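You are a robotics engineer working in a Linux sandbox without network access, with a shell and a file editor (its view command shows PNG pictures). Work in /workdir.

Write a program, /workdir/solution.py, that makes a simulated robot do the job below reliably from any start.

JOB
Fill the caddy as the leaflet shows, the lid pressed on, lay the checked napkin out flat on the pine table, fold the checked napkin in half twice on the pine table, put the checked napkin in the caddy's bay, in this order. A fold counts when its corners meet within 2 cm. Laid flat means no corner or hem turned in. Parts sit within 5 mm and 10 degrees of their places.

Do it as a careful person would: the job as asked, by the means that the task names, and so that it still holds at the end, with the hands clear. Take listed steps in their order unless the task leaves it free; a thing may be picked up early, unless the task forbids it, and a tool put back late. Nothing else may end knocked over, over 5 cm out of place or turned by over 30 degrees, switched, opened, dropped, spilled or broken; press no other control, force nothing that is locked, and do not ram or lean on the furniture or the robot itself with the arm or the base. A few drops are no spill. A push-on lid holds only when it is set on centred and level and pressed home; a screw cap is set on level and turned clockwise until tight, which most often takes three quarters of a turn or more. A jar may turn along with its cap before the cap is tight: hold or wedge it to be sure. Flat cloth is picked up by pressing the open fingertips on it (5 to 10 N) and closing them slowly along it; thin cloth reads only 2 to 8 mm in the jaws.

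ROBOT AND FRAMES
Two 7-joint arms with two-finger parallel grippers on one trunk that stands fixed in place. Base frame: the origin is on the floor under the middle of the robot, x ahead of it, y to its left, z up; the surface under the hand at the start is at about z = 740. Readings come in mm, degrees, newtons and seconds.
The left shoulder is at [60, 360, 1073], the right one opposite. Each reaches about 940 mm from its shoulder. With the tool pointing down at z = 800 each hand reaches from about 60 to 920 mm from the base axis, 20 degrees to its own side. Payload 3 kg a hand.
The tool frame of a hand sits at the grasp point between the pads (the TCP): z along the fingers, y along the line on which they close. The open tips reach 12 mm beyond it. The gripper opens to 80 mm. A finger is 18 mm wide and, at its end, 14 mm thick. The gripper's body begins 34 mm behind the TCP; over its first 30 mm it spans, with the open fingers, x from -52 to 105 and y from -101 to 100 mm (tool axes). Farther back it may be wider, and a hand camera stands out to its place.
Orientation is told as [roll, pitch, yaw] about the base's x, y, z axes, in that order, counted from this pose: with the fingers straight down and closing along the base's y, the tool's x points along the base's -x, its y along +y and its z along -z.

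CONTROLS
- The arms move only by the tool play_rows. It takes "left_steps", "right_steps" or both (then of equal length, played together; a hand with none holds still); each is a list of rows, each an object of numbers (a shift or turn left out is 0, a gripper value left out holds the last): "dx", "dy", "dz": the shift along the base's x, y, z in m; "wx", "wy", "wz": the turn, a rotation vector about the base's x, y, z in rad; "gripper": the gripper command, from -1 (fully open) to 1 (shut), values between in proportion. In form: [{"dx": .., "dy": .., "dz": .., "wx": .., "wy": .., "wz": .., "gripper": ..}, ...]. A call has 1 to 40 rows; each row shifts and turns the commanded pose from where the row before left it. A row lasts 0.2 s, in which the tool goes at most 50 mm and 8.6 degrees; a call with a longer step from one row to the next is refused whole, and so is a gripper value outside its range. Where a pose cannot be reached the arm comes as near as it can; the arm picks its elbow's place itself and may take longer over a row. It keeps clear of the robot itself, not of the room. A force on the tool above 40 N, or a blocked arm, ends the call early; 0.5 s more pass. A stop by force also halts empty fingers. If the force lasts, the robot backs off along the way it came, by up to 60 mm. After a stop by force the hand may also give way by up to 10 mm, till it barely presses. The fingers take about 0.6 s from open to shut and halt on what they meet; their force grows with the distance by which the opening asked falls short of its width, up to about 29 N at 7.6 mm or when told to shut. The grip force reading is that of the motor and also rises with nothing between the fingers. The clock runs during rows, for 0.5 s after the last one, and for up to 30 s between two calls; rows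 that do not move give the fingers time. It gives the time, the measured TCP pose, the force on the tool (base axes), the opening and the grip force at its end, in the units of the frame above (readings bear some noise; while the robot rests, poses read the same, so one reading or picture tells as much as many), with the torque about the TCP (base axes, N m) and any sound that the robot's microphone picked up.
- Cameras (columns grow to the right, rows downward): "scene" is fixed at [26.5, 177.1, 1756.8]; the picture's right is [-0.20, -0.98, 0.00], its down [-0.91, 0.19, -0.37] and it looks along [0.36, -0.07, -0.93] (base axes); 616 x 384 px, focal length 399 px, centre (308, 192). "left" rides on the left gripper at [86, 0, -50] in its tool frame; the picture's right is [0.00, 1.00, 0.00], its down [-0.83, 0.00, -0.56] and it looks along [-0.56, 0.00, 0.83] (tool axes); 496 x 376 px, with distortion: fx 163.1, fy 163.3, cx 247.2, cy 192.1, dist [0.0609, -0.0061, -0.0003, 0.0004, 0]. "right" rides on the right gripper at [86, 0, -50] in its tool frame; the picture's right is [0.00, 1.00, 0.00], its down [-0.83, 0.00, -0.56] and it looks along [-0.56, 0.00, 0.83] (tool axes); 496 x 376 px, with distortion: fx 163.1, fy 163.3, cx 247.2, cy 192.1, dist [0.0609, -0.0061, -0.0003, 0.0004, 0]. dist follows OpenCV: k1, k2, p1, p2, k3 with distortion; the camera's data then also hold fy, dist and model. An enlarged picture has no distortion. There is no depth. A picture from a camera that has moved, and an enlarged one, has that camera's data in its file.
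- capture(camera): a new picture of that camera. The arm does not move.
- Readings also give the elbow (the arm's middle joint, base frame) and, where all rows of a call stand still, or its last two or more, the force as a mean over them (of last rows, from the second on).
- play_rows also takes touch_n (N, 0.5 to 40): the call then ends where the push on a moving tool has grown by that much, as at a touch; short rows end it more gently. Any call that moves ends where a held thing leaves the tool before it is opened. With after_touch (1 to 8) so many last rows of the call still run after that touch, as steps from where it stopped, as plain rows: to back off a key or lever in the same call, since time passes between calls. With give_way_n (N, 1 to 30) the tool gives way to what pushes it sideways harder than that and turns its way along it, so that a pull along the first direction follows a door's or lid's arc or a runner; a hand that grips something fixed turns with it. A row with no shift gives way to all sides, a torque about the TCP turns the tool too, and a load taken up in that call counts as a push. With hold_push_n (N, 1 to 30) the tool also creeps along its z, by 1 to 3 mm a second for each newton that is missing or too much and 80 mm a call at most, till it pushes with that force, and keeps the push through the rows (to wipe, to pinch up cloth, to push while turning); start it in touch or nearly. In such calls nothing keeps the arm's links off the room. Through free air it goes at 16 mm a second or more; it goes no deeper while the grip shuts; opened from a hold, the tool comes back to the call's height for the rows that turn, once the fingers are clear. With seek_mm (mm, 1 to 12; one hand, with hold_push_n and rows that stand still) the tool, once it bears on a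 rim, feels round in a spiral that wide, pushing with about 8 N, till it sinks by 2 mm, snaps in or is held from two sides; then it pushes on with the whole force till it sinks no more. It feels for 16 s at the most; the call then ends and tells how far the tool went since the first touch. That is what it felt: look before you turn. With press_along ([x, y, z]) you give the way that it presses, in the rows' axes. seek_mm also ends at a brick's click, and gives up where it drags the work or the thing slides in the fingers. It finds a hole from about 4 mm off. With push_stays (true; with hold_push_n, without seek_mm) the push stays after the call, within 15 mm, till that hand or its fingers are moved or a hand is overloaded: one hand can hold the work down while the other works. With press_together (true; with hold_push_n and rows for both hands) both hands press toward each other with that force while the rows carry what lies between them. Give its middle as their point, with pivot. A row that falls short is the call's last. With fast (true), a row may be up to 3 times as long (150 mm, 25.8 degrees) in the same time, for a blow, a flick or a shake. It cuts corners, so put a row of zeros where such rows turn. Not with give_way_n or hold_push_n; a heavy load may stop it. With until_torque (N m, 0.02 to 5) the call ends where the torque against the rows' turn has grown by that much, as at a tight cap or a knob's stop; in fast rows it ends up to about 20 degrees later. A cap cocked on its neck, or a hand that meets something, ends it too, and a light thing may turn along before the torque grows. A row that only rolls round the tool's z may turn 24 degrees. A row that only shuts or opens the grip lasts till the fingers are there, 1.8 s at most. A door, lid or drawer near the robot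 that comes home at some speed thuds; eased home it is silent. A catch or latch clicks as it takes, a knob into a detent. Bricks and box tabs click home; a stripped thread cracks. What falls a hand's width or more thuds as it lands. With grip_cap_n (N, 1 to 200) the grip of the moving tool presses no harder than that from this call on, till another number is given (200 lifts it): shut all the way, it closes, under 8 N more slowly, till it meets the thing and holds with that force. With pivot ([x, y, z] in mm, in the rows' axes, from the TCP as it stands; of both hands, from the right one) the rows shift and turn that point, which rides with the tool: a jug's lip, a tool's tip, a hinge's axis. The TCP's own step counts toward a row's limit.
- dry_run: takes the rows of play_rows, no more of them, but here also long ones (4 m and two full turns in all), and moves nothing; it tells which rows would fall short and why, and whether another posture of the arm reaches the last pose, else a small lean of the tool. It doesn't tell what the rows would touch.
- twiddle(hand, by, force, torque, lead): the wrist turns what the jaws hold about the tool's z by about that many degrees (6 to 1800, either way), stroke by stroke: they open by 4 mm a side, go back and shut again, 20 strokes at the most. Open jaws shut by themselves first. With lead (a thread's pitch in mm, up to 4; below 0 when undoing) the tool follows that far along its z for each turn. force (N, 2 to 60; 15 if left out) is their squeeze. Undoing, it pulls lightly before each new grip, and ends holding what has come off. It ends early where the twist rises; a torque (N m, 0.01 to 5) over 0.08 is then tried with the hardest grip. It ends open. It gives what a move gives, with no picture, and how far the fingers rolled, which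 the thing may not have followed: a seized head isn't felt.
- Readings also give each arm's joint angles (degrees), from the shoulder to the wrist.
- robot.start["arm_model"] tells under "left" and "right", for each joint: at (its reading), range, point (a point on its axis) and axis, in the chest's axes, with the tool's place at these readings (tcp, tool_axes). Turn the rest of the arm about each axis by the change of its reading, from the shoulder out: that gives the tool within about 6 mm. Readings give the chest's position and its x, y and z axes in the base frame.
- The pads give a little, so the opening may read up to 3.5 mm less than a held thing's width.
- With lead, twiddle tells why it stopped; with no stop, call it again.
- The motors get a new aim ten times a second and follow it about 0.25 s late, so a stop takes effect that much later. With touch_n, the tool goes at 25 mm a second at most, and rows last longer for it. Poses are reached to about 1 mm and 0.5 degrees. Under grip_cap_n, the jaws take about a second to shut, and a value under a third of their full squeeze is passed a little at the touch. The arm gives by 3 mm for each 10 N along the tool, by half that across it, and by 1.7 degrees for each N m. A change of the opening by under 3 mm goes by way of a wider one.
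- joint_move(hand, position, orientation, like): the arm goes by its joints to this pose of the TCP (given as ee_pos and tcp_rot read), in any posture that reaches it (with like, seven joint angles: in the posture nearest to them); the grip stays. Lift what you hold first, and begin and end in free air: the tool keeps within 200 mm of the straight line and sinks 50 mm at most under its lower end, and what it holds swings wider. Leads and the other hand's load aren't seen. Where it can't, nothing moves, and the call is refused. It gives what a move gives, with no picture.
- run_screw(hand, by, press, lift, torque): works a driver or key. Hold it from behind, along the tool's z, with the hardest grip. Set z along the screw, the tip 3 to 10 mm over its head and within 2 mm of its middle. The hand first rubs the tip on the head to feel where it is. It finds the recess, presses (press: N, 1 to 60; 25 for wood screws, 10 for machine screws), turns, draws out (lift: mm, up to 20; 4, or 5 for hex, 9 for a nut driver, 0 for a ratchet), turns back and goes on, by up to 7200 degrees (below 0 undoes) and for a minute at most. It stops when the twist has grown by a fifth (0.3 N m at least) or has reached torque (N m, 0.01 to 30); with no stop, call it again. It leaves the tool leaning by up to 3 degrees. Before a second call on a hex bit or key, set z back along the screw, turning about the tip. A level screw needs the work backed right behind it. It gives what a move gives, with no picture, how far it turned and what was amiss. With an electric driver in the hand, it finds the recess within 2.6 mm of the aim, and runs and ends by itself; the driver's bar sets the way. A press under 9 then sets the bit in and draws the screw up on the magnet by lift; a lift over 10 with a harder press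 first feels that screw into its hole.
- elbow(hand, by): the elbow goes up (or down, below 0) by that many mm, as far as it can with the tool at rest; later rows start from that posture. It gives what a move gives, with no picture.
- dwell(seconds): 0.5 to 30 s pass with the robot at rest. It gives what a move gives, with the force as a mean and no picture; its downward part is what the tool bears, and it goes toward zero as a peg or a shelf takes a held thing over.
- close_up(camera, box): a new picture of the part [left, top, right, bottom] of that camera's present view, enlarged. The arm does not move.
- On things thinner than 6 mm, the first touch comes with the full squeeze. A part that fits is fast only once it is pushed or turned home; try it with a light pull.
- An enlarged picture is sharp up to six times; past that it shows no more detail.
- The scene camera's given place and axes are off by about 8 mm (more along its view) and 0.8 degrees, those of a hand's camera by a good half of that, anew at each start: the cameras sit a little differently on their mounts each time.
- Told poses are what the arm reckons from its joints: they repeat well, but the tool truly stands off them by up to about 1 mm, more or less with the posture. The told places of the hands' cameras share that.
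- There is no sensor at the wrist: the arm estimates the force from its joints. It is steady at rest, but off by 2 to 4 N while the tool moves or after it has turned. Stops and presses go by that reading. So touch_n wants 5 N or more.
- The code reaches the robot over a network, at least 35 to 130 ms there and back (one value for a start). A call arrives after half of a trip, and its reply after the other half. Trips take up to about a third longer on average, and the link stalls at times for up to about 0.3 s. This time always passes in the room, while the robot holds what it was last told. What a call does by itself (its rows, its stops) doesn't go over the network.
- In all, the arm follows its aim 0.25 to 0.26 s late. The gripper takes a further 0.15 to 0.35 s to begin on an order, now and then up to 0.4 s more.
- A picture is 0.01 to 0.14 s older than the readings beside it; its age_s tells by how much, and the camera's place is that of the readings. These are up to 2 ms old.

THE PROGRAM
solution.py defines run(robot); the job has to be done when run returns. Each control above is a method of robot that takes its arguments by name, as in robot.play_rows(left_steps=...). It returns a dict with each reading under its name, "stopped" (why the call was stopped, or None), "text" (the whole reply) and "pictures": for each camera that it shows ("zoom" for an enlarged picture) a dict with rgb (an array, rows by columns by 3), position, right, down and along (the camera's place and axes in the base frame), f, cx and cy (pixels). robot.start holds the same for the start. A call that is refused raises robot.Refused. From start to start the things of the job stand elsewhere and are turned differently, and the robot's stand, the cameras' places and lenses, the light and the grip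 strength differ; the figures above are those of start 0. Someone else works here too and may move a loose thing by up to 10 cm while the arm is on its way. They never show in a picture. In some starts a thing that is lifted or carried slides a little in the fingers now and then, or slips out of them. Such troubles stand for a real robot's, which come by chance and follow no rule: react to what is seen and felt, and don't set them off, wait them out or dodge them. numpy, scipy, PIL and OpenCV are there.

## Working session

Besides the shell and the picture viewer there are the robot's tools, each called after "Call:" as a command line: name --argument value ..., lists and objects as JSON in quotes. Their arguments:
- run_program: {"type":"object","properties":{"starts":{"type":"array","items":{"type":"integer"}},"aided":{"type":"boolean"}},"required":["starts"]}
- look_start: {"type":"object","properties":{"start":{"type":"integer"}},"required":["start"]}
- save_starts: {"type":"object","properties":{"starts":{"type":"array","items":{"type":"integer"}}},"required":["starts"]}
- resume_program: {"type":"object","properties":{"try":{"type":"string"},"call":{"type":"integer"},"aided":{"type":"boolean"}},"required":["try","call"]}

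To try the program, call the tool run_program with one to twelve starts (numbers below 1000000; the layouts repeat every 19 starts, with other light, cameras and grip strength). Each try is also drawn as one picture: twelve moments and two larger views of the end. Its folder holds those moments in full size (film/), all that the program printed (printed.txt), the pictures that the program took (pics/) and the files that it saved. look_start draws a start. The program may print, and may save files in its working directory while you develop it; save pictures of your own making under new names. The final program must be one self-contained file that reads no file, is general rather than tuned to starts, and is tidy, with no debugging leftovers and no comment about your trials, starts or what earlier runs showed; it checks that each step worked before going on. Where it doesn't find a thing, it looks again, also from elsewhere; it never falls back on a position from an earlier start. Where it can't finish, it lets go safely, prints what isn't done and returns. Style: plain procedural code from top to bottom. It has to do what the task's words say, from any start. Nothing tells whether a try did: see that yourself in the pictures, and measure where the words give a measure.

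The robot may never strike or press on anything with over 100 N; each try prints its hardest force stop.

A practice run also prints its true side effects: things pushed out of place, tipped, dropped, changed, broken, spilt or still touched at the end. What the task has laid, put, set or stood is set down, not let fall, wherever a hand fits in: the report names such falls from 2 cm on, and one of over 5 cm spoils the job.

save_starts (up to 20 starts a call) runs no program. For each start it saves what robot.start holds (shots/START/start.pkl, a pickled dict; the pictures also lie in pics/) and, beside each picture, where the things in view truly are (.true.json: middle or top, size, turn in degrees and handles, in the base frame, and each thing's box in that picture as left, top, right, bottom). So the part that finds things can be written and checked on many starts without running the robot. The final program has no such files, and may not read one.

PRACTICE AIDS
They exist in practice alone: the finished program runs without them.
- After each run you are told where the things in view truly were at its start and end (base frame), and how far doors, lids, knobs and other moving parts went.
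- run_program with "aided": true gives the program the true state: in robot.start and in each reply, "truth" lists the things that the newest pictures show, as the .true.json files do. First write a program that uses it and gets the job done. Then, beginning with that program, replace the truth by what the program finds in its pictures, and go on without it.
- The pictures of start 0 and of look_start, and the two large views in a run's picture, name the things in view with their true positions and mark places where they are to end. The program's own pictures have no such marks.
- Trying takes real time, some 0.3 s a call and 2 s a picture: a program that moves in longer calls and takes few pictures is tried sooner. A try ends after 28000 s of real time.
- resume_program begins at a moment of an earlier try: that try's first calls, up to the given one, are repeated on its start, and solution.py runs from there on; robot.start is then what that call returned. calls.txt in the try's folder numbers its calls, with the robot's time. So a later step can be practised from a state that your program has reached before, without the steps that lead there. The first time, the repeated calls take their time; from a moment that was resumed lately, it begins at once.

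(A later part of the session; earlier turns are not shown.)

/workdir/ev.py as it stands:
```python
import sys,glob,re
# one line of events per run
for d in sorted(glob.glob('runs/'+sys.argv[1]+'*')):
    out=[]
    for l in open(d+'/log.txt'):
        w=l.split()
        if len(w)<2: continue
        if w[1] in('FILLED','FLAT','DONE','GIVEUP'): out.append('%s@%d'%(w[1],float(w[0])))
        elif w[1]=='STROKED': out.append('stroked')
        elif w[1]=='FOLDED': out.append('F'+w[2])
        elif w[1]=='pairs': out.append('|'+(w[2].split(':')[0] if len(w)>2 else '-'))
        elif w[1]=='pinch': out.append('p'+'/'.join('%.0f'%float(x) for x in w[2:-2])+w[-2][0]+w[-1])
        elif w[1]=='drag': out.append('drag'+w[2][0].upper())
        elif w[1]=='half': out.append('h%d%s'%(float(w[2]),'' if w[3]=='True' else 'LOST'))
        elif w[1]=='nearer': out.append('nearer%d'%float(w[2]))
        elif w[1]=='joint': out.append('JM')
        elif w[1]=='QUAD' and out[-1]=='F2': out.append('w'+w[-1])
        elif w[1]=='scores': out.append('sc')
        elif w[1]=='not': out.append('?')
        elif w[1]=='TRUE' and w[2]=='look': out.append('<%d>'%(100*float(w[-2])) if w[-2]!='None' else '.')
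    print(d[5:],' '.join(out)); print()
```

Call:
run_program --starts '[1000,1001,1002,1003,1004,1005,1006,1007,1008,1009,1010,1011]'

```text
start 1000: the program ran to its end; ended at 1640 s after 1017 calls; force stops 5, the hardest at 40 N; side effects: none; picture: runs/069_start1000/film.png
truly, at the start (base frame, mm): supper caddy middle [595.0, -41.0, 755.0], turned -89.0 degrees; chili shaker middle [451.0, 182.0, 772.0], turned 135.0 degrees; salt shaker middle [417.0, -239.0, 772.0], turned 16.0 degrees; pepper shaker middle [367.0, 113.0, 772.0], turned -115.0 degrees; butter pot middle [399.0, -27.0, 773.0], turned 13.0 degrees; butter pot lid middle [432.0, -105.0, 765.0], turned 83.0 degrees; checked napkin middle [608.0, 323.0, 755.0], its own corners [[644.0, 355.0, 741.0], [705.0, 296.0, 762.0], [588.0, 259.0, 741.0], [535.0, 434.0, 742.0]], 32% lying open; pine table top [745.0, 250.0, 740.0], turned 90.0 degrees; caddy's bay top [595.0, -5.0, 746.0], turned 91.0 degrees; shaker board middle [424.0, -21.0, 746.0], turned -89.0 degrees
truly, at the end (base frame, mm): supper caddy middle [595.0, -41.0, 755.0], turned -89.0 degrees; chili shaker middle [574.0, -152.0, 778.0], turned 104.0 degrees; salt shaker middle [676.0, -150.0, 778.0], turned 16.0 degrees; pepper shaker middle [625.0, -151.0, 778.0], turned -154.0 degrees; butter pot middle [520.0, -152.0, 767.0], turned -78.0 degrees; butter pot lid middle [520.0, -152.0, 795.0], turned 72.0 degrees; checked napkin middle [591.0, -7.0, 750.0], its own corners [[655.0, 69.0, 755.0], [651.0, 81.0, 747.0], [655.0, 83.0, 755.0], [650.0, 86.0, 756.0]], 25% lying open; pine table top [745.0, 250.0, 740.0], turned 90.0 degrees; caddy's bay top [595.0, -5.0, 746.0], turned 91.0 degrees

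start 1001: the program ran to its end; ended at 687 s after 452 calls; force stops 9, the hardest at 40 N; side effects: none; picture: runs/069_start1001/film.png
truly, at the start (base frame, mm): supper caddy middle [495.0, 9.0, 755.0], turned -90.0 degrees; chili shaker middle [433.0, 187.0, 772.0], turned 98.0 degrees; salt shaker middle [323.0, 85.0, 784.0], turned -177.0 degrees; pepper shaker middle [363.0, 211.0, 772.0], turned 119.0 degrees; butter pot middle [305.0, -19.0, 773.0], turned -62.0 degrees; butter pot lid middle [277.0, -109.0, 765.0], turned 144.0 degrees; checked napkin middle [402.0, 388.0, 757.0], its own corners [[442.0, 426.0, 741.0], [490.0, 354.0, 761.0], [413.0, 295.0, 741.0], [307.0, 490.0, 741.0]], 33% lying open; pine table top [645.0, 300.0, 740.0], turned 90.0 degrees; caddy's bay top [495.0, 45.0, 746.0], turned 90.0 degrees; caddy leaflet middle [824.0, 239.0, 873.0], turned -74.0 degrees; shaker board middle [314.0, -15.0, 746.0], turned -92.0 degrees
truly, at the end (base frame, mm): supper caddy middle [495.0, 9.0, 755.0], turned -90.0 degrees; chili shaker middle [473.0, -102.0, 778.0], turned 48.0 degrees; salt shaker middle [574.0, -102.0, 778.0], turned 153.0 degrees; pepper shaker middle [523.0, -102.0, 778.0], turned 109.0 degrees; butter pot middle [420.0, -101.0, 767.0], turned -59.0 degrees; butter pot lid middle [420.0, -101.0, 795.0], turned 135.0 degrees; checked napkin middle [490.0, 50.0, 749.0], its own corners [[556.0, 139.0, 747.0], [543.0, 144.0, 749.0], [553.0, 138.0, 748.0], [555.0, 136.0, 747.0]], 26% lying open; pine table top [645.0, 300.0, 740.0], turned 90.0 degrees; caddy's bay top [495.0, 45.0, 746.0], turned 90.0 degrees

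start 1002: the program ran to its end; ended at 1546 s after 926 calls; force stops 6, the hardest at 40 N; side effects: none; picture: runs/069_start1002/film.png
truly, at the start (base frame, mm): supper caddy middle [595.0, -91.0, 755.0], turned -92.0 degrees; chili shaker middle [389.0, -236.0, 784.0], turned 14.0 degrees; salt shaker middle [413.0, 112.0, 772.0], turned 170.0 degrees; pepper shaker middle [367.0, -296.0, 772.0], turned -76.0 degrees; butter pot middle [407.0, -152.0, 773.0], turned -169.0 degrees; butter pot lid middle [469.0, -301.0, 753.0], turned -154.0 degrees; checked napkin middle [542.0, 312.0, 759.0], its own corners [[576.0, 342.0, 741.0], [618.0, 285.0, 780.0], [543.0, 241.0, 741.0], [453.0, 407.0, 741.0]], 22% lying open; pine table top [745.0, 200.0, 740.0], turned 90.0 degrees; caddy's bay top [596.0, -55.0, 746.0], turned 88.0 degrees; shaker board middle [420.0, -85.0, 746.0], turned -90.0 degrees
truly, at the end (base frame, mm): supper caddy middle [594.0, -91.0, 755.0], turned -92.0 degrees; chili shaker middle [566.0, -201.0, 778.0], turned 14.0 degrees; salt shaker middle [669.0, -205.0, 778.0], turned 130.0 degrees; pepper shaker middle [617.0, -204.0, 778.0], turned -166.0 degrees; butter pot middle [515.0, -198.0, 767.0], turned -144.0 degrees; butter pot lid middle [515.0, -198.0, 795.0], turned -144.0 degrees; checked napkin middle [517.0, 265.0, 742.0], its own corners [[367.0, 439.0, 741.0], [688.0, 408.0, 748.0], [664.0, 89.0, 745.0], [360.0, 137.0, 758.0]], 97% lying open; pine table top [745.0, 200.0, 740.0], turned 90.0 degrees; caddy's bay top [596.0, -55.0, 746.0], turned 88.0 degrees
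Not done: the napkin does not lie flat

start 1003: the program ran to its end; ended at 1509 s after 913 calls; force stops 6, the hardest at 40 N; side effects: none; picture: runs/069_start1003/film.png
truly, at the start (base frame, mm): supper caddy middle [595.0, -71.0, 755.0], turned 178.0 degrees; chili shaker middle [335.0, -74.0, 784.0], turned 98.0 degrees; salt shaker middle [389.0, -326.0, 772.0], turned -140.0 degrees; pepper shaker middle [323.0, -349.0, 772.0], turned -43.0 degrees; butter pot middle [373.0, 68.0, 761.0], turned 71.0 degrees; butter pot lid middle [525.0, -266.0, 753.0], turned -44.0 degrees; checked napkin middle [488.0, 237.0, 755.0], its own corners [[529.0, 263.0, 741.0], [577.0, 213.0, 757.0], [498.0, 107.0, 741.0], [393.0, 334.0, 741.0]], 34% lying open; pine table top [695.0, 150.0, 740.0], turned 90.0 degrees; caddy's bay top [631.0, -72.0, 746.0], turned -2.0 degrees; shaker board middle [370.0, -135.0, 746.0], turned -90.0 degrees
truly, at the end (base frame, mm): supper caddy middle [593.0, -71.0, 755.0], turned 177.0 degrees; chili shaker middle [484.0, -42.0, 778.0], turned 97.0 degrees; salt shaker middle [480.0, -144.0, 778.0], turned -121.0 degrees; pepper shaker middle [482.0, -94.0, 778.0], turned -23.0 degrees; butter pot middle [487.0, 11.0, 767.0], turned 49.0 degrees; butter pot lid middle [487.0, 11.0, 795.0], turned -24.0 degrees; checked napkin middle [523.0, 284.0, 742.0], its own corners [[660.0, 98.0, 743.0], [704.0, 417.0, 741.0], [383.0, 467.0, 744.0], [347.0, 164.0, 751.0]], 96% lying open; pine table top [695.0, 150.0, 740.0], turned 90.0 degrees; caddy's bay top [629.0, -73.0, 746.0], turned -3.0 degrees
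Not done: the napkin does not lie flat

start 1004: the program ran to its end; ended at 1583 s after 952 calls; force stops 4, the hardest at 40 N; side effects: none; picture: runs/069_start1004/film.png
truly, at the start (base frame, mm): supper caddy middle [545.0, -191.0, 755.0], turned -90.0 degrees; chili shaker middle [306.0, -211.0, 772.0], turned 152.0 degrees; salt shaker middle [320.0, 28.0, 772.0], turned -42.0 degrees; pepper shaker middle [382.0, 26.0, 772.0], turned 122.0 degrees; butter pot middle [386.0, -259.0, 773.0], turned 13.0 degrees; butter pot lid middle [373.0, -355.0, 765.0], turned -41.0 degrees; checked napkin middle [554.0, 181.0, 757.0], its own corners [[591.0, 217.0, 741.0], [641.0, 147.0, 762.0], [576.0, 68.0, 741.0], [459.0, 285.0, 741.0]], 32% lying open; pine table top [695.0, 100.0, 740.0], turned 90.0 degrees; caddy's bay top [545.0, -155.0, 746.0], turned 90.0 degrees; shaker board middle [363.0, -197.0, 746.0], turned -89.0 degrees
truly, at the end (base frame, mm): supper caddy middle [545.0, -191.0, 755.0], turned -90.0 degrees; chili shaker middle [522.0, -302.0, 778.0], turned 133.0 degrees; salt shaker middle [625.0, -302.0, 778.0], turned -90.0 degrees; pepper shaker middle [574.0, -302.0, 778.0], turned 82.0 degrees; butter pot middle [470.0, -302.0, 767.0], turned 44.0 degrees; butter pot lid middle [470.0, -302.0, 795.0], turned -31.0 degrees; checked napkin middle [585.0, 182.0, 744.0], its own corners [[653.0, 18.0, 741.0], [661.0, 336.0, 749.0], [689.0, 312.0, 741.0], [652.0, 30.0, 746.0]], 49% lying open; pine table top [695.0, 100.0, 740.0], turned 90.0 degrees; caddy's bay top [545.0, -155.0, 746.0], turned 90.0 degrees
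Not done: the napkin is not truly folded and in the bay

start 1005: the program ran to its end; ended at 554 s after 345 calls; force stops 0; side effects: none; picture: runs/069_start1005/film.png
truly, at the start (base frame, mm): supper caddy middle [546.0, -88.0, 755.0], turned -89.0 degrees; chili shaker middle [371.0, 103.0, 772.0], turned 151.0 degrees; salt shaker middle [351.0, 33.0, 784.0], turned 70.0 degrees; pepper shaker middle [321.0, -42.0, 784.0], turned -13.0 degrees; butter pot middle [348.0, -138.0, 773.0], turned 5.0 degrees; butter pot lid middle [324.0, -269.0, 760.0], turned -88.0 degrees; checked napkin middle [482.0, 320.0, 754.0], its own corners [[528.0, 349.0, 741.0], [576.0, 271.0, 743.0], [480.0, 173.0, 741.0], [365.0, 388.0, 741.0]], 38% lying open; pine table top [695.0, 200.0, 740.0], turned 90.0 degrees; caddy's bay top [545.0, -52.0, 746.0], turned 91.0 degrees; shaker board middle [354.0, -89.0, 746.0], turned -88.0 degrees
truly, at the end (base frame, mm): supper caddy middle [552.0, -81.0, 755.0], turned -88.0 degrees; chili shaker middle [371.0, 103.0, 772.0], turned 151.0 degrees; salt shaker middle [588.0, -20.0, 778.0], turned 61.0 degrees; pepper shaker middle [553.0, -34.0, 778.0], turned -33.0 degrees; butter pot middle [348.0, -138.0, 773.0], turned 5.0 degrees; butter pot lid middle [324.0, -269.0, 760.0], turned -88.0 degrees; checked napkin middle [482.0, 320.0, 754.0], its own corners [[528.0, 349.0, 741.0], [576.0, 271.0, 743.0], [480.0, 173.0, 741.0], [365.0, 388.0, 741.0]], 38% lying open; pine table top [695.0, 200.0, 740.0], turned 90.0 degrees; caddy's bay top [551.0, -45.0, 746.0], turned 92.0 degrees
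Not done: the pepper is not in its place in the caddy

start 1006: the program ran to its end; ended at 894 s after 604 calls; force stops 17, the hardest at 40 N; side effects: none; picture: runs/069_start1006/film.png
truly, at the start (base frame, mm): supper caddy middle [547.0, -158.0, 755.0], turned -91.0 degrees; chili shaker middle [380.0, -24.0, 784.0], turned 112.0 degrees; salt shaker middle [385.0, -95.0, 784.0], turned -131.0 degrees; pepper shaker middle [319.0, 21.0, 772.0], turned 175.0 degrees; butter pot middle [422.0, 58.0, 761.0], turned 67.0 degrees; butter pot lid middle [322.0, -300.0, 762.0], turned -145.0 degrees; checked napkin middle [532.0, 202.0, 755.0], its own corners [[568.0, 230.0, 741.0], [620.0, 172.0, 741.0], [549.0, 82.0, 741.0], [409.0, 283.0, 741.0]], 35% lying open; pine table top [695.0, 150.0, 740.0], turned 90.0 degrees; caddy's bay top [548.0, -122.0, 746.0], turned 89.0 degrees; caddy leaflet middle [889.0, 107.0, 873.0], turned -97.0 degrees; shaker board middle [363.0, -147.0, 746.0], turned -93.0 degrees
truly, at the end (base frame, mm): supper caddy middle [547.0, -158.0, 755.0], turned -91.0 degrees; chili shaker middle [522.0, -269.0, 778.0], turned 72.0 degrees; salt shaker middle [625.0, -271.0, 778.0], turned -161.0 degrees; pepper shaker middle [573.0, -271.0, 778.0], turned 95.0 degrees; butter pot middle [471.0, -267.0, 767.0], turned 104.0 degrees; butter pot lid middle [471.0, -267.0, 795.0], turned -54.0 degrees; checked napkin middle [541.0, -122.0, 749.0], its own corners [[607.0, -37.0, 747.0], [605.0, -34.0, 748.0], [604.0, -38.0, 759.0], [606.0, -37.0, 747.0]], 25% lying open; pine table top [695.0, 150.0, 740.0], turned 90.0 degrees; caddy's bay top [548.0, -122.0, 746.0], turned 89.0 degrees

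start 1007: the program ran to its end; ended at 1530 s after 968 calls; force stops 16, the hardest at 40 N; side effects: none; picture: runs/069_start1007/film.png
truly, at the start (base frame, mm): supper caddy middle [495.0, -41.0, 755.0], turned -90.0 degrees; chili shaker middle [261.0, 58.0, 772.0], turned -145.0 degrees; salt shaker middle [364.0, 163.0, 772.0], turned 178.0 degrees; pepper shaker middle [347.0, 3.0, 784.0], turned -169.0 degrees; butter pot middle [286.0, 191.0, 761.0], turned -9.0 degrees; butter pot lid middle [310.0, -243.0, 753.0], turned 76.0 degrees; checked napkin middle [447.0, 365.0, 754.0], its own corners [[479.0, 393.0, 741.0], [528.0, 325.0, 746.0], [481.0, 238.0, 741.0], [339.0, 461.0, 741.0]], 33% lying open; pine table top [645.0, 250.0, 740.0], turned 90.0 degrees; caddy's bay top [495.0, -5.0, 746.0], turned 90.0 degrees; shaker board middle [320.0, -35.0, 746.0], turned -90.0 degrees
truly, at the end (base frame, mm): supper caddy middle [495.0, -41.0, 755.0], turned -90.0 degrees; chili shaker middle [472.0, -152.0, 778.0], turned -175.0 degrees; salt shaker middle [573.0, -152.0, 778.0], turned 139.0 degrees; pepper shaker middle [523.0, -151.0, 778.0], turned 161.0 degrees; butter pot middle [419.0, -154.0, 767.0], turned -28.0 degrees; butter pot lid middle [419.0, -154.0, 795.0], turned 88.0 degrees; checked napkin middle [445.0, 309.0, 742.0], its own corners [[598.0, 474.0, 741.0], [595.0, 180.0, 741.0], [290.0, 142.0, 744.0], [280.0, 458.0, 746.0]], 96% lying open; pine table top [645.0, 250.0, 740.0], turned 90.0 degrees; caddy's bay top [495.0, -5.0, 746.0], turned 90.0 degrees
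Not done: the napkin does not lie flat

start 1008: the program ran to its end; ended at 822 s after 514 calls; force stops 2, the hardest at 40 N; side effects: none; picture: runs/069_start1008/film.png
truly, at the start (base frame, mm): supper caddy middle [545.0, -141.0, 755.0], turned -90.0 degrees; chili shaker middle [321.0, 58.0, 772.0], turned 103.0 degrees; salt shaker middle [382.0, -105.0, 784.0], turned 91.0 degrees; pepper shaker middle [314.0, -112.0, 772.0], turned -141.0 degrees; butter pot middle [313.0, -287.0, 766.0], turned 72.0 degrees; butter pot lid middle [403.0, -339.0, 753.0], turned -16.0 degrees; checked napkin middle [534.0, 210.0, 755.0], its own corners [[571.0, 241.0, 741.0], [617.0, 161.0, 756.0], [542.0, 89.0, 741.0], [450.0, 322.0, 741.0]], 33% lying open; pine table top [695.0, 150.0, 740.0], turned 90.0 degrees; caddy's bay top [545.0, -105.0, 746.0], turned 90.0 degrees; shaker board middle [369.0, -111.0, 746.0], turned -92.0 degrees; caddy leaflet middle [917.0, 128.0, 873.0], turned -91.0 degrees
truly, at the end (base frame, mm): supper caddy middle [545.0, -141.0, 755.0], turned -90.0 degrees; chili shaker middle [522.0, -251.0, 778.0], turned 54.0 degrees; salt shaker middle [625.0, -252.0, 778.0], turned 50.0 degrees; pepper shaker middle [573.0, -251.0, 778.0], turned -171.0 degrees; butter pot middle [470.0, -252.0, 767.0], turned -159.0 degrees; butter pot lid middle [470.0, -252.0, 795.0], turned -5.0 degrees; checked napkin middle [541.0, -106.0, 750.0], its own corners [[602.0, -14.0, 759.0], [602.0, -21.0, 756.0], [607.0, -16.0, 751.0], [604.0, -34.0, 756.0]], 25% lying open; pine table top [695.0, 150.0, 740.0], turned 90.0 degrees; caddy's bay top [545.0, -105.0, 746.0], turned 90.0 degrees

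start 1009: the program ran to its end; ended at 853 s after 585 calls; force stops 4, the hardest at 40 N; side effects: none; picture: runs/069_start1009/film.png
truly, at the start (base frame, mm): supper caddy middle [595.0, -91.0, 755.0], turned -90.0 degrees; chili shaker middle [404.0, 106.0, 772.0], turned -128.0 degrees; salt shaker middle [391.0, -84.0, 784.0], turned -106.0 degrees; pepper shaker middle [396.0, 16.0, 784.0], turned 89.0 degrees; butter pot middle [401.0, -181.0, 773.0], turned -91.0 degrees; butter pot lid middle [376.0, -304.0, 760.0], turned -53.0 degrees; checked napkin middle [495.0, 226.0, 755.0], its own corners [[524.0, 254.0, 740.0], [596.0, 212.0, 752.0], [490.0, 101.0, 741.0], [364.0, 301.0, 742.0]], 38% lying open; pine table top [745.0, 200.0, 740.0], turned 90.0 degrees; caddy's bay top [595.0, -55.0, 746.0], turned 90.0 degrees; shaker board middle [402.0, -121.0, 746.0], turned -91.0 degrees
truly, at the end (base frame, mm): supper caddy middle [597.0, -88.0, 755.0], turned -90.0 degrees; chili shaker middle [575.0, -200.0, 778.0], turned -158.0 degrees; salt shaker middle [677.0, -200.0, 778.0], turned -137.0 degrees; pepper shaker middle [625.0, -200.0, 778.0], turned 60.0 degrees; butter pot middle [521.0, -199.0, 767.0], turned -116.0 degrees; butter pot lid middle [521.0, -199.0, 795.0], turned -65.0 degrees; checked napkin middle [585.0, -43.0, 749.0], its own corners [[650.0, 51.0, 749.0], [625.0, 47.0, 750.0], [648.0, 33.0, 751.0], [649.0, 52.0, 747.0]], 26% lying open; pine table top [745.0, 200.0, 740.0], turned 90.0 degrees; caddy's bay top [598.0, -52.0, 746.0], turned 90.0 degrees

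start 1010: the program ran to its end; ended at 1519 s after 969 calls; force stops 17, the hardest at 42 N; side effects: none; picture: runs/069_start1010/film.png
truly, at the start (base frame, mm): supper caddy middle [495.0, -141.0, 755.0], turned -90.0 degrees; chili shaker middle [322.0, 65.0, 772.0], turned -96.0 degrees; salt shaker middle [391.0, 62.0, 772.0], turned 69.0 degrees; pepper shaker middle [338.0, -220.0, 784.0], turned -128.0 degrees; butter pot middle [319.0, -25.0, 773.0], turned -136.0 degrees; butter pot lid middle [260.0, -232.0, 760.0], turned 118.0 degrees; checked napkin middle [430.0, 166.0, 754.0], its own corners [[460.0, 203.0, 741.0], [522.0, 127.0, 752.0], [435.0, 25.0, 743.0], [324.0, 224.0, 741.0]], 35% lying open; pine table top [645.0, 150.0, 740.0], turned 90.0 degrees; caddy's bay top [495.0, -105.0, 746.0], turned 90.0 degrees; shaker board middle [320.0, -144.0, 746.0], turned -94.0 degrees
truly, at the end (base frame, mm): supper caddy middle [495.0, -141.0, 755.0], turned -90.0 degrees; chili shaker middle [472.0, -252.0, 778.0], turned -146.0 degrees; salt shaker middle [575.0, -252.0, 778.0], turned 49.0 degrees; pepper shaker middle [523.0, -252.0, 778.0], turned -148.0 degrees; butter pot middle [421.0, -253.0, 767.0], turned -137.0 degrees; butter pot lid middle [421.0, -254.0, 796.0], turned -153.0 degrees; checked napkin middle [544.0, 258.0, 742.0], its own corners [[401.0, 79.0, 745.0], [373.0, 396.0, 757.0], [688.0, 437.0, 745.0], [690.0, 141.0, 741.0]], 97% lying open; pine table top [645.0, 150.0, 740.0], turned 90.0 degrees; caddy's bay top [495.0, -105.0, 746.0], turned 90.0 degrees
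Not done: the napkin does not lie flat

start 1011: the program ran to its end; ended at 1503 s after 1354 calls; force stops 3, the hardest at 41 N; side effects: none; picture: runs/069_start1011/film.png
truly, at the start (base frame, mm): supper caddy middle [544.0, -106.0, 755.0], turned -87.0 degrees; chili shaker middle [367.0, 45.0, 784.0], turned -90.0 degrees; salt shaker middle [376.0, -69.0, 784.0], turned 171.0 degrees; pepper shaker middle [312.0, 57.0, 772.0], turned -54.0 degrees; butter pot middle [427.0, 111.0, 761.0], turned -26.0 degrees; butter pot lid middle [351.0, -190.0, 765.0], turned -166.0 degrees; checked napkin middle [549.0, 302.0, 755.0], its own corners [[588.0, 322.0, 741.0], [623.0, 239.0, 742.0], [554.0, 177.0, 742.0], [468.0, 419.0, 741.0]], 36% lying open; pine table top [695.0, 200.0, 740.0], turned 90.0 degrees; caddy's bay top [542.0, -70.0, 746.0], turned 93.0 degrees; shaker board middle [367.0, -87.0, 746.0], turned -90.0 degrees
truly, at the end (base frame, mm): supper caddy middle [544.0, -107.0, 755.0], turned -87.0 degrees; chili shaker middle [526.0, -219.0, 778.0], turned -121.0 degrees; salt shaker middle [628.0, -213.0, 778.0], turned 140.0 degrees; pepper shaker middle [577.0, -216.0, 778.0], turned -74.0 degrees; butter pot middle [472.0, -220.0, 767.0], turned -128.0 degrees; butter pot lid middle [472.0, -220.0, 795.0], turned -177.0 degrees; checked napkin middle [547.0, 292.0, 742.0], its own corners [[396.0, 117.0, 741.0], [717.0, 144.0, 741.0], [692.0, 460.0, 748.0], [381.0, 436.0, 753.0]], 97% lying open; pine table top [695.0, 200.0, 740.0], turned 90.0 degrees; caddy's bay top [543.0, -71.0, 746.0], turned 93.0 degrees
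Not done: the napkin does not lie flat
```

```bash
cd /workdir && python3 ev.py 069
```

```text
069_start1000 FILLED@181 . . |25n p2/2f480 h113 . |119f nearer796 . |121f p2/0f588 . |70f p2/0f576 . |47f p2/2f573 h147 . sc . sc FLAT@416 p2/2f341 JM . F1 . p4/2f326 . F2 w0.79 . p2f558 . |25n dragR . |35n p2/2e382 h151 . |44f p2/2f527 h144 . sc . sc |116f dragR . |97f p2/2f623 h150 . sc . sc FLAT@854 p2/2f343 . F1 . p3/2f331 . F2 w0.93 . p2f549 p2f697 . |19n dragR . |5n p3/2f397 h120 . |67f p2/2f556 h147 . sc . sc |100f nearer832 . |88f p1/2f597 h142 . sc . sc |119f p2/1f633 h152 . sc . sc FLAT@1414 p1/2f339 . F1 . JM . JM . p8/2f329 . F2 w0.87 . p2f547 DONE@1637

069_start1001 FILLED@200 ? . . |25n dragL . |35n p0/2e298 . |40n dragL . |44n p1/2e319 . |10n p2/2e305 h141 JM . |101f nearer842 . |118f p2/1f504 h147 . sc . sc FLAT@484 p2/2f328 JM . F1 . p2/2f299 . F2 w0.82 . p4f438 DONE@683

069_start1002 FILLED@194 . . |21n dragR . |25n dragL . |30n p0/2f388 . |30n p2/2e379 h156 . |82f p2/1f600 h146 . sc . sc FLAT@405 p1/2f332 . F1 . p3/2f338 . F2 w0.55 . p2f551 . |40o . |69n p2/2f354 h149 . |119f nearer780 . |123f p2/1f539 h153 . sc |83n p0/2e350 . sc |87f p2/2f665 h145 . sc . sc |73f nearer821 . |70f p1/2f585 h148 JM . sc . sc |102f p1/2f629 h149 . sc . sc |76f p2/2e329 h152 . sc |73f p2e367 . |31f p1/2f536 h104 . |109f dragR . |39n p2/2f392 h148 . |112f p2/2f629 h155 . sc . sc |78n p1/2e348 h156 . sc |75f nearer804 . |69f p1/2f573 h154 GIVEUP@1537

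069_start1003 FILLED@208 . . |77n dragR . |80n dragR . |17n dragL . |82n p2/2e346 h152 . sc |113f nearer809 . |104f p2/2f551 h144 . sc FLAT@384 p2/2f334 . F1 . p5/2f302 . F2 w0.68 . p3f544 . |31n p3/2e377 h137 . |121f p2/1f558 h156 . sc FLAT@675 p2/2f334 . F1 . p2/2f305 . F2 w0.01 . p2f539 . |13n dragR . |11n p8/3f413 h156 . |64f p2/2f492 h112 . |48f p2/2f599 h157 . |46f p3e343 . |10n dragR . |27n p2/2e378 h151 . |8n p8/2e379 h157 . |63f dragR . |65f p2/2f513 h140 . sc . sc |68f p2/2e307 h146 . sc . sc |78f nearer824 . |77f p2/2f540 h148 JM . sc GIVEUP@1503

069_start1004 FILLED@215 JM . . |67n p2/2f411 h143 . sc . sc FLAT@285 p2/2f332 . F1 . p3/2f332 . F2 w0.5 . p2f577 . |47n p3/2e373 h129 . |110f p8/2f573 h148 . sc . |119f p2/2f741 h149 JM . sc . sc FLAT@681 p2/2f333 . F1 . p3/2f327 . F2 w0.54 . p2f575 . |36f JM dragL . |17n p3/2e315 h136 . |34f JM dragL . |37f p2/2f590 h123 . |97f p2/2f692 h143 . |87f p2/2f673 h129 JM . |69f p2e360 . |17n p2/2f402 h145 . |67f p2/2f575 h142 . sc |91f p2/2f602 h153 JM . sc . sc |103f p2/2f720 h150 JM . sc . sc FLAT@1500 p2/2f355 . F1 . stroked GIVEUP@1578

069_start1005 JM GIVEUP@550

069_start1006 FILLED@441 . . |49n p0/2f366 . |26n p2/3e358 h138 . sc |123f p2/0f644 . sc |120f p2/0f645 . sc |116f p2/2f647 h147 . sc . sc FLAT@711 p2/2f335 . F1 . p3/2f319 . F2 w0.88 . p3f556 DONE@888

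069_start1007 FILLED@193 . . |80n p2/2e299 h147 . sc |95f nearer841 . sc . sc |117f nearer814 . |115f p0/34f579 . |112f nearer798 . |108f p2/2f557 h149 . sc JM . sc |87f p2/0f656 JM . sc |83n p0/2e355 . sc |75f nearer820 . |75f dragL . |77n dragL . |78n p2e334 . |15n dragR . |13f dragR . |32n p3/4f415 h141 . |73f p2/2f546 h150 . sc . sc |103f p2/1f620 h151 . sc . sc FLAT@960 p2/1f336 . F1 . p5/2f299 . F2 w0.92 . p2f516 . |11n dragR . |51f p0/34f517 . |55f p1/2f514 h114LOST . |75f nearer828 . |71f p2/2f511 h144 . sc |116f nearer826 . |108f nearer775 . |113f p2/2f514 h149 . sc . sc |80n p0/2e350 JM . sc |65f nearer843 GIVEUP@1525

069_start1008 FILLED@225 . . |81n p2/2f397 h147 JM . sc . sc FLAT@296 p2/2f333 . F1 . p2/4f310 . F2 w0.76 . p2f547 . |22n p2/3f387 h142 . |40f p2/2f582 h152 . |110f p2/2f624 h145 JM . sc FLAT@649 p2/2f342 . F1 . p3/2f308 . F2 w0.91 . p4f544 DONE@818

069_start1009 JM JM FILLED@485 . . |63n p2/2e323 h140 . sc . |123f nearer792 . |122f p2/2f566 h149 . sc . sc FLAT@665 p2/2f329 . F1 . p2/2f331 . F2 w0.75 . p2f567 DONE@849

069_start1010 FILLED@181 ? . . |39n dragR . |11n dragL . |44n p0/2e322 . |33n p0/2e304 . |9n p0/2e302 . |9n p2e334 . |22n p2/2e371 h156 . |56f p2/2f550 h151 . |34n . |41n p2/2e335 h152 . sc |64n p2/2e335 h153 . sc |77f JM JM dragL . |71f p2e360 . |39n p2/2e387 h157 . |32f dragR . |56f p2/2f442 h141 . sc . sc |120f p2/2f616 h151 . sc . sc FLAT@906 p2/2f343 . F1 . p8/9f300 . F2 w0.86 . p2f499 p2f697 . |16n p3/2e362 h155 . |80f p2/2f529 h145 . sc . sc |120f nearer791 . |122f p2/0f641 . |123f p2/0f639 . |118f p2/2f560 h154 . sc . sc |76n p2/2f705 h155 GIVEUP@1506 JM

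069_start1011 FILLED@186 . . |69n p2/2f413 h149 . sc |112f nearer813 . |114f p2/0f549 . |102f p0/35f603 . |99f p1/0f601 . |57f p2/2f602 h147 JM . sc ? ? ? ? ? sc FLAT@472 JM ? ? ? ? ? ? ? ? ? ? ? ? ? ? ? ? ? . . sc ? ? ? ? ? sc FLAT@576 ? ? ? ? ? ? ? ? ? ? ? ? ? ? ? ? ? ? ? ? ? ? ? ? ? sc FLAT@664 ? ? ? ? ? ? ? ? ? ? ? ? ? ? ? ? ? ? ? ? ? ? ? ? ? sc FLAT@751 ? ? ? ? ? p2/2e313 . F1 . p2/8f303 . F2 w0.03 . p2f552 . |30n p4/2f387 h119 . |68f p2/1f536 h149 . sc . sc FLAT@1076 . . sc FLAT@1087 . . sc FLAT@1098 . . sc FLAT@1111 . . sc FLAT@1122 . . sc FLAT@1133 . . sc FLAT@1144 . . sc FLAT@1153 . . sc FLAT@1164 . . sc FLAT@1174 . . sc FLAT@1184 . . sc FLAT@1195 . . sc FLAT@1205 . . sc FLAT@1215 . . sc FLAT@1224 . . sc FLAT@1234 . . sc FLAT@1244 . . sc FLAT@1253 . . sc FLAT@1263 . . sc FLAT@1274 . . sc FLAT@1283 . . sc FLAT@1293 . . sc FLAT@1303 . . sc FLAT@1312 . . sc FLAT@1324 . . sc FLAT@1334 . . sc FLAT@1344 . . sc FLAT@1354 . . sc FLAT@1364 . . sc FLAT@1374 . . sc FLAT@1384 . . sc FLAT@1394 . . sc FLAT@1405 . . sc FLAT@1417 . . sc FLAT@1427 . . sc FLAT@1438 . . sc FLAT@1448 . . sc FLAT@1461 . . sc FLAT@1472 . . sc FLAT@1482 . . sc FLAT@1491 . GIVEUP@1500
```

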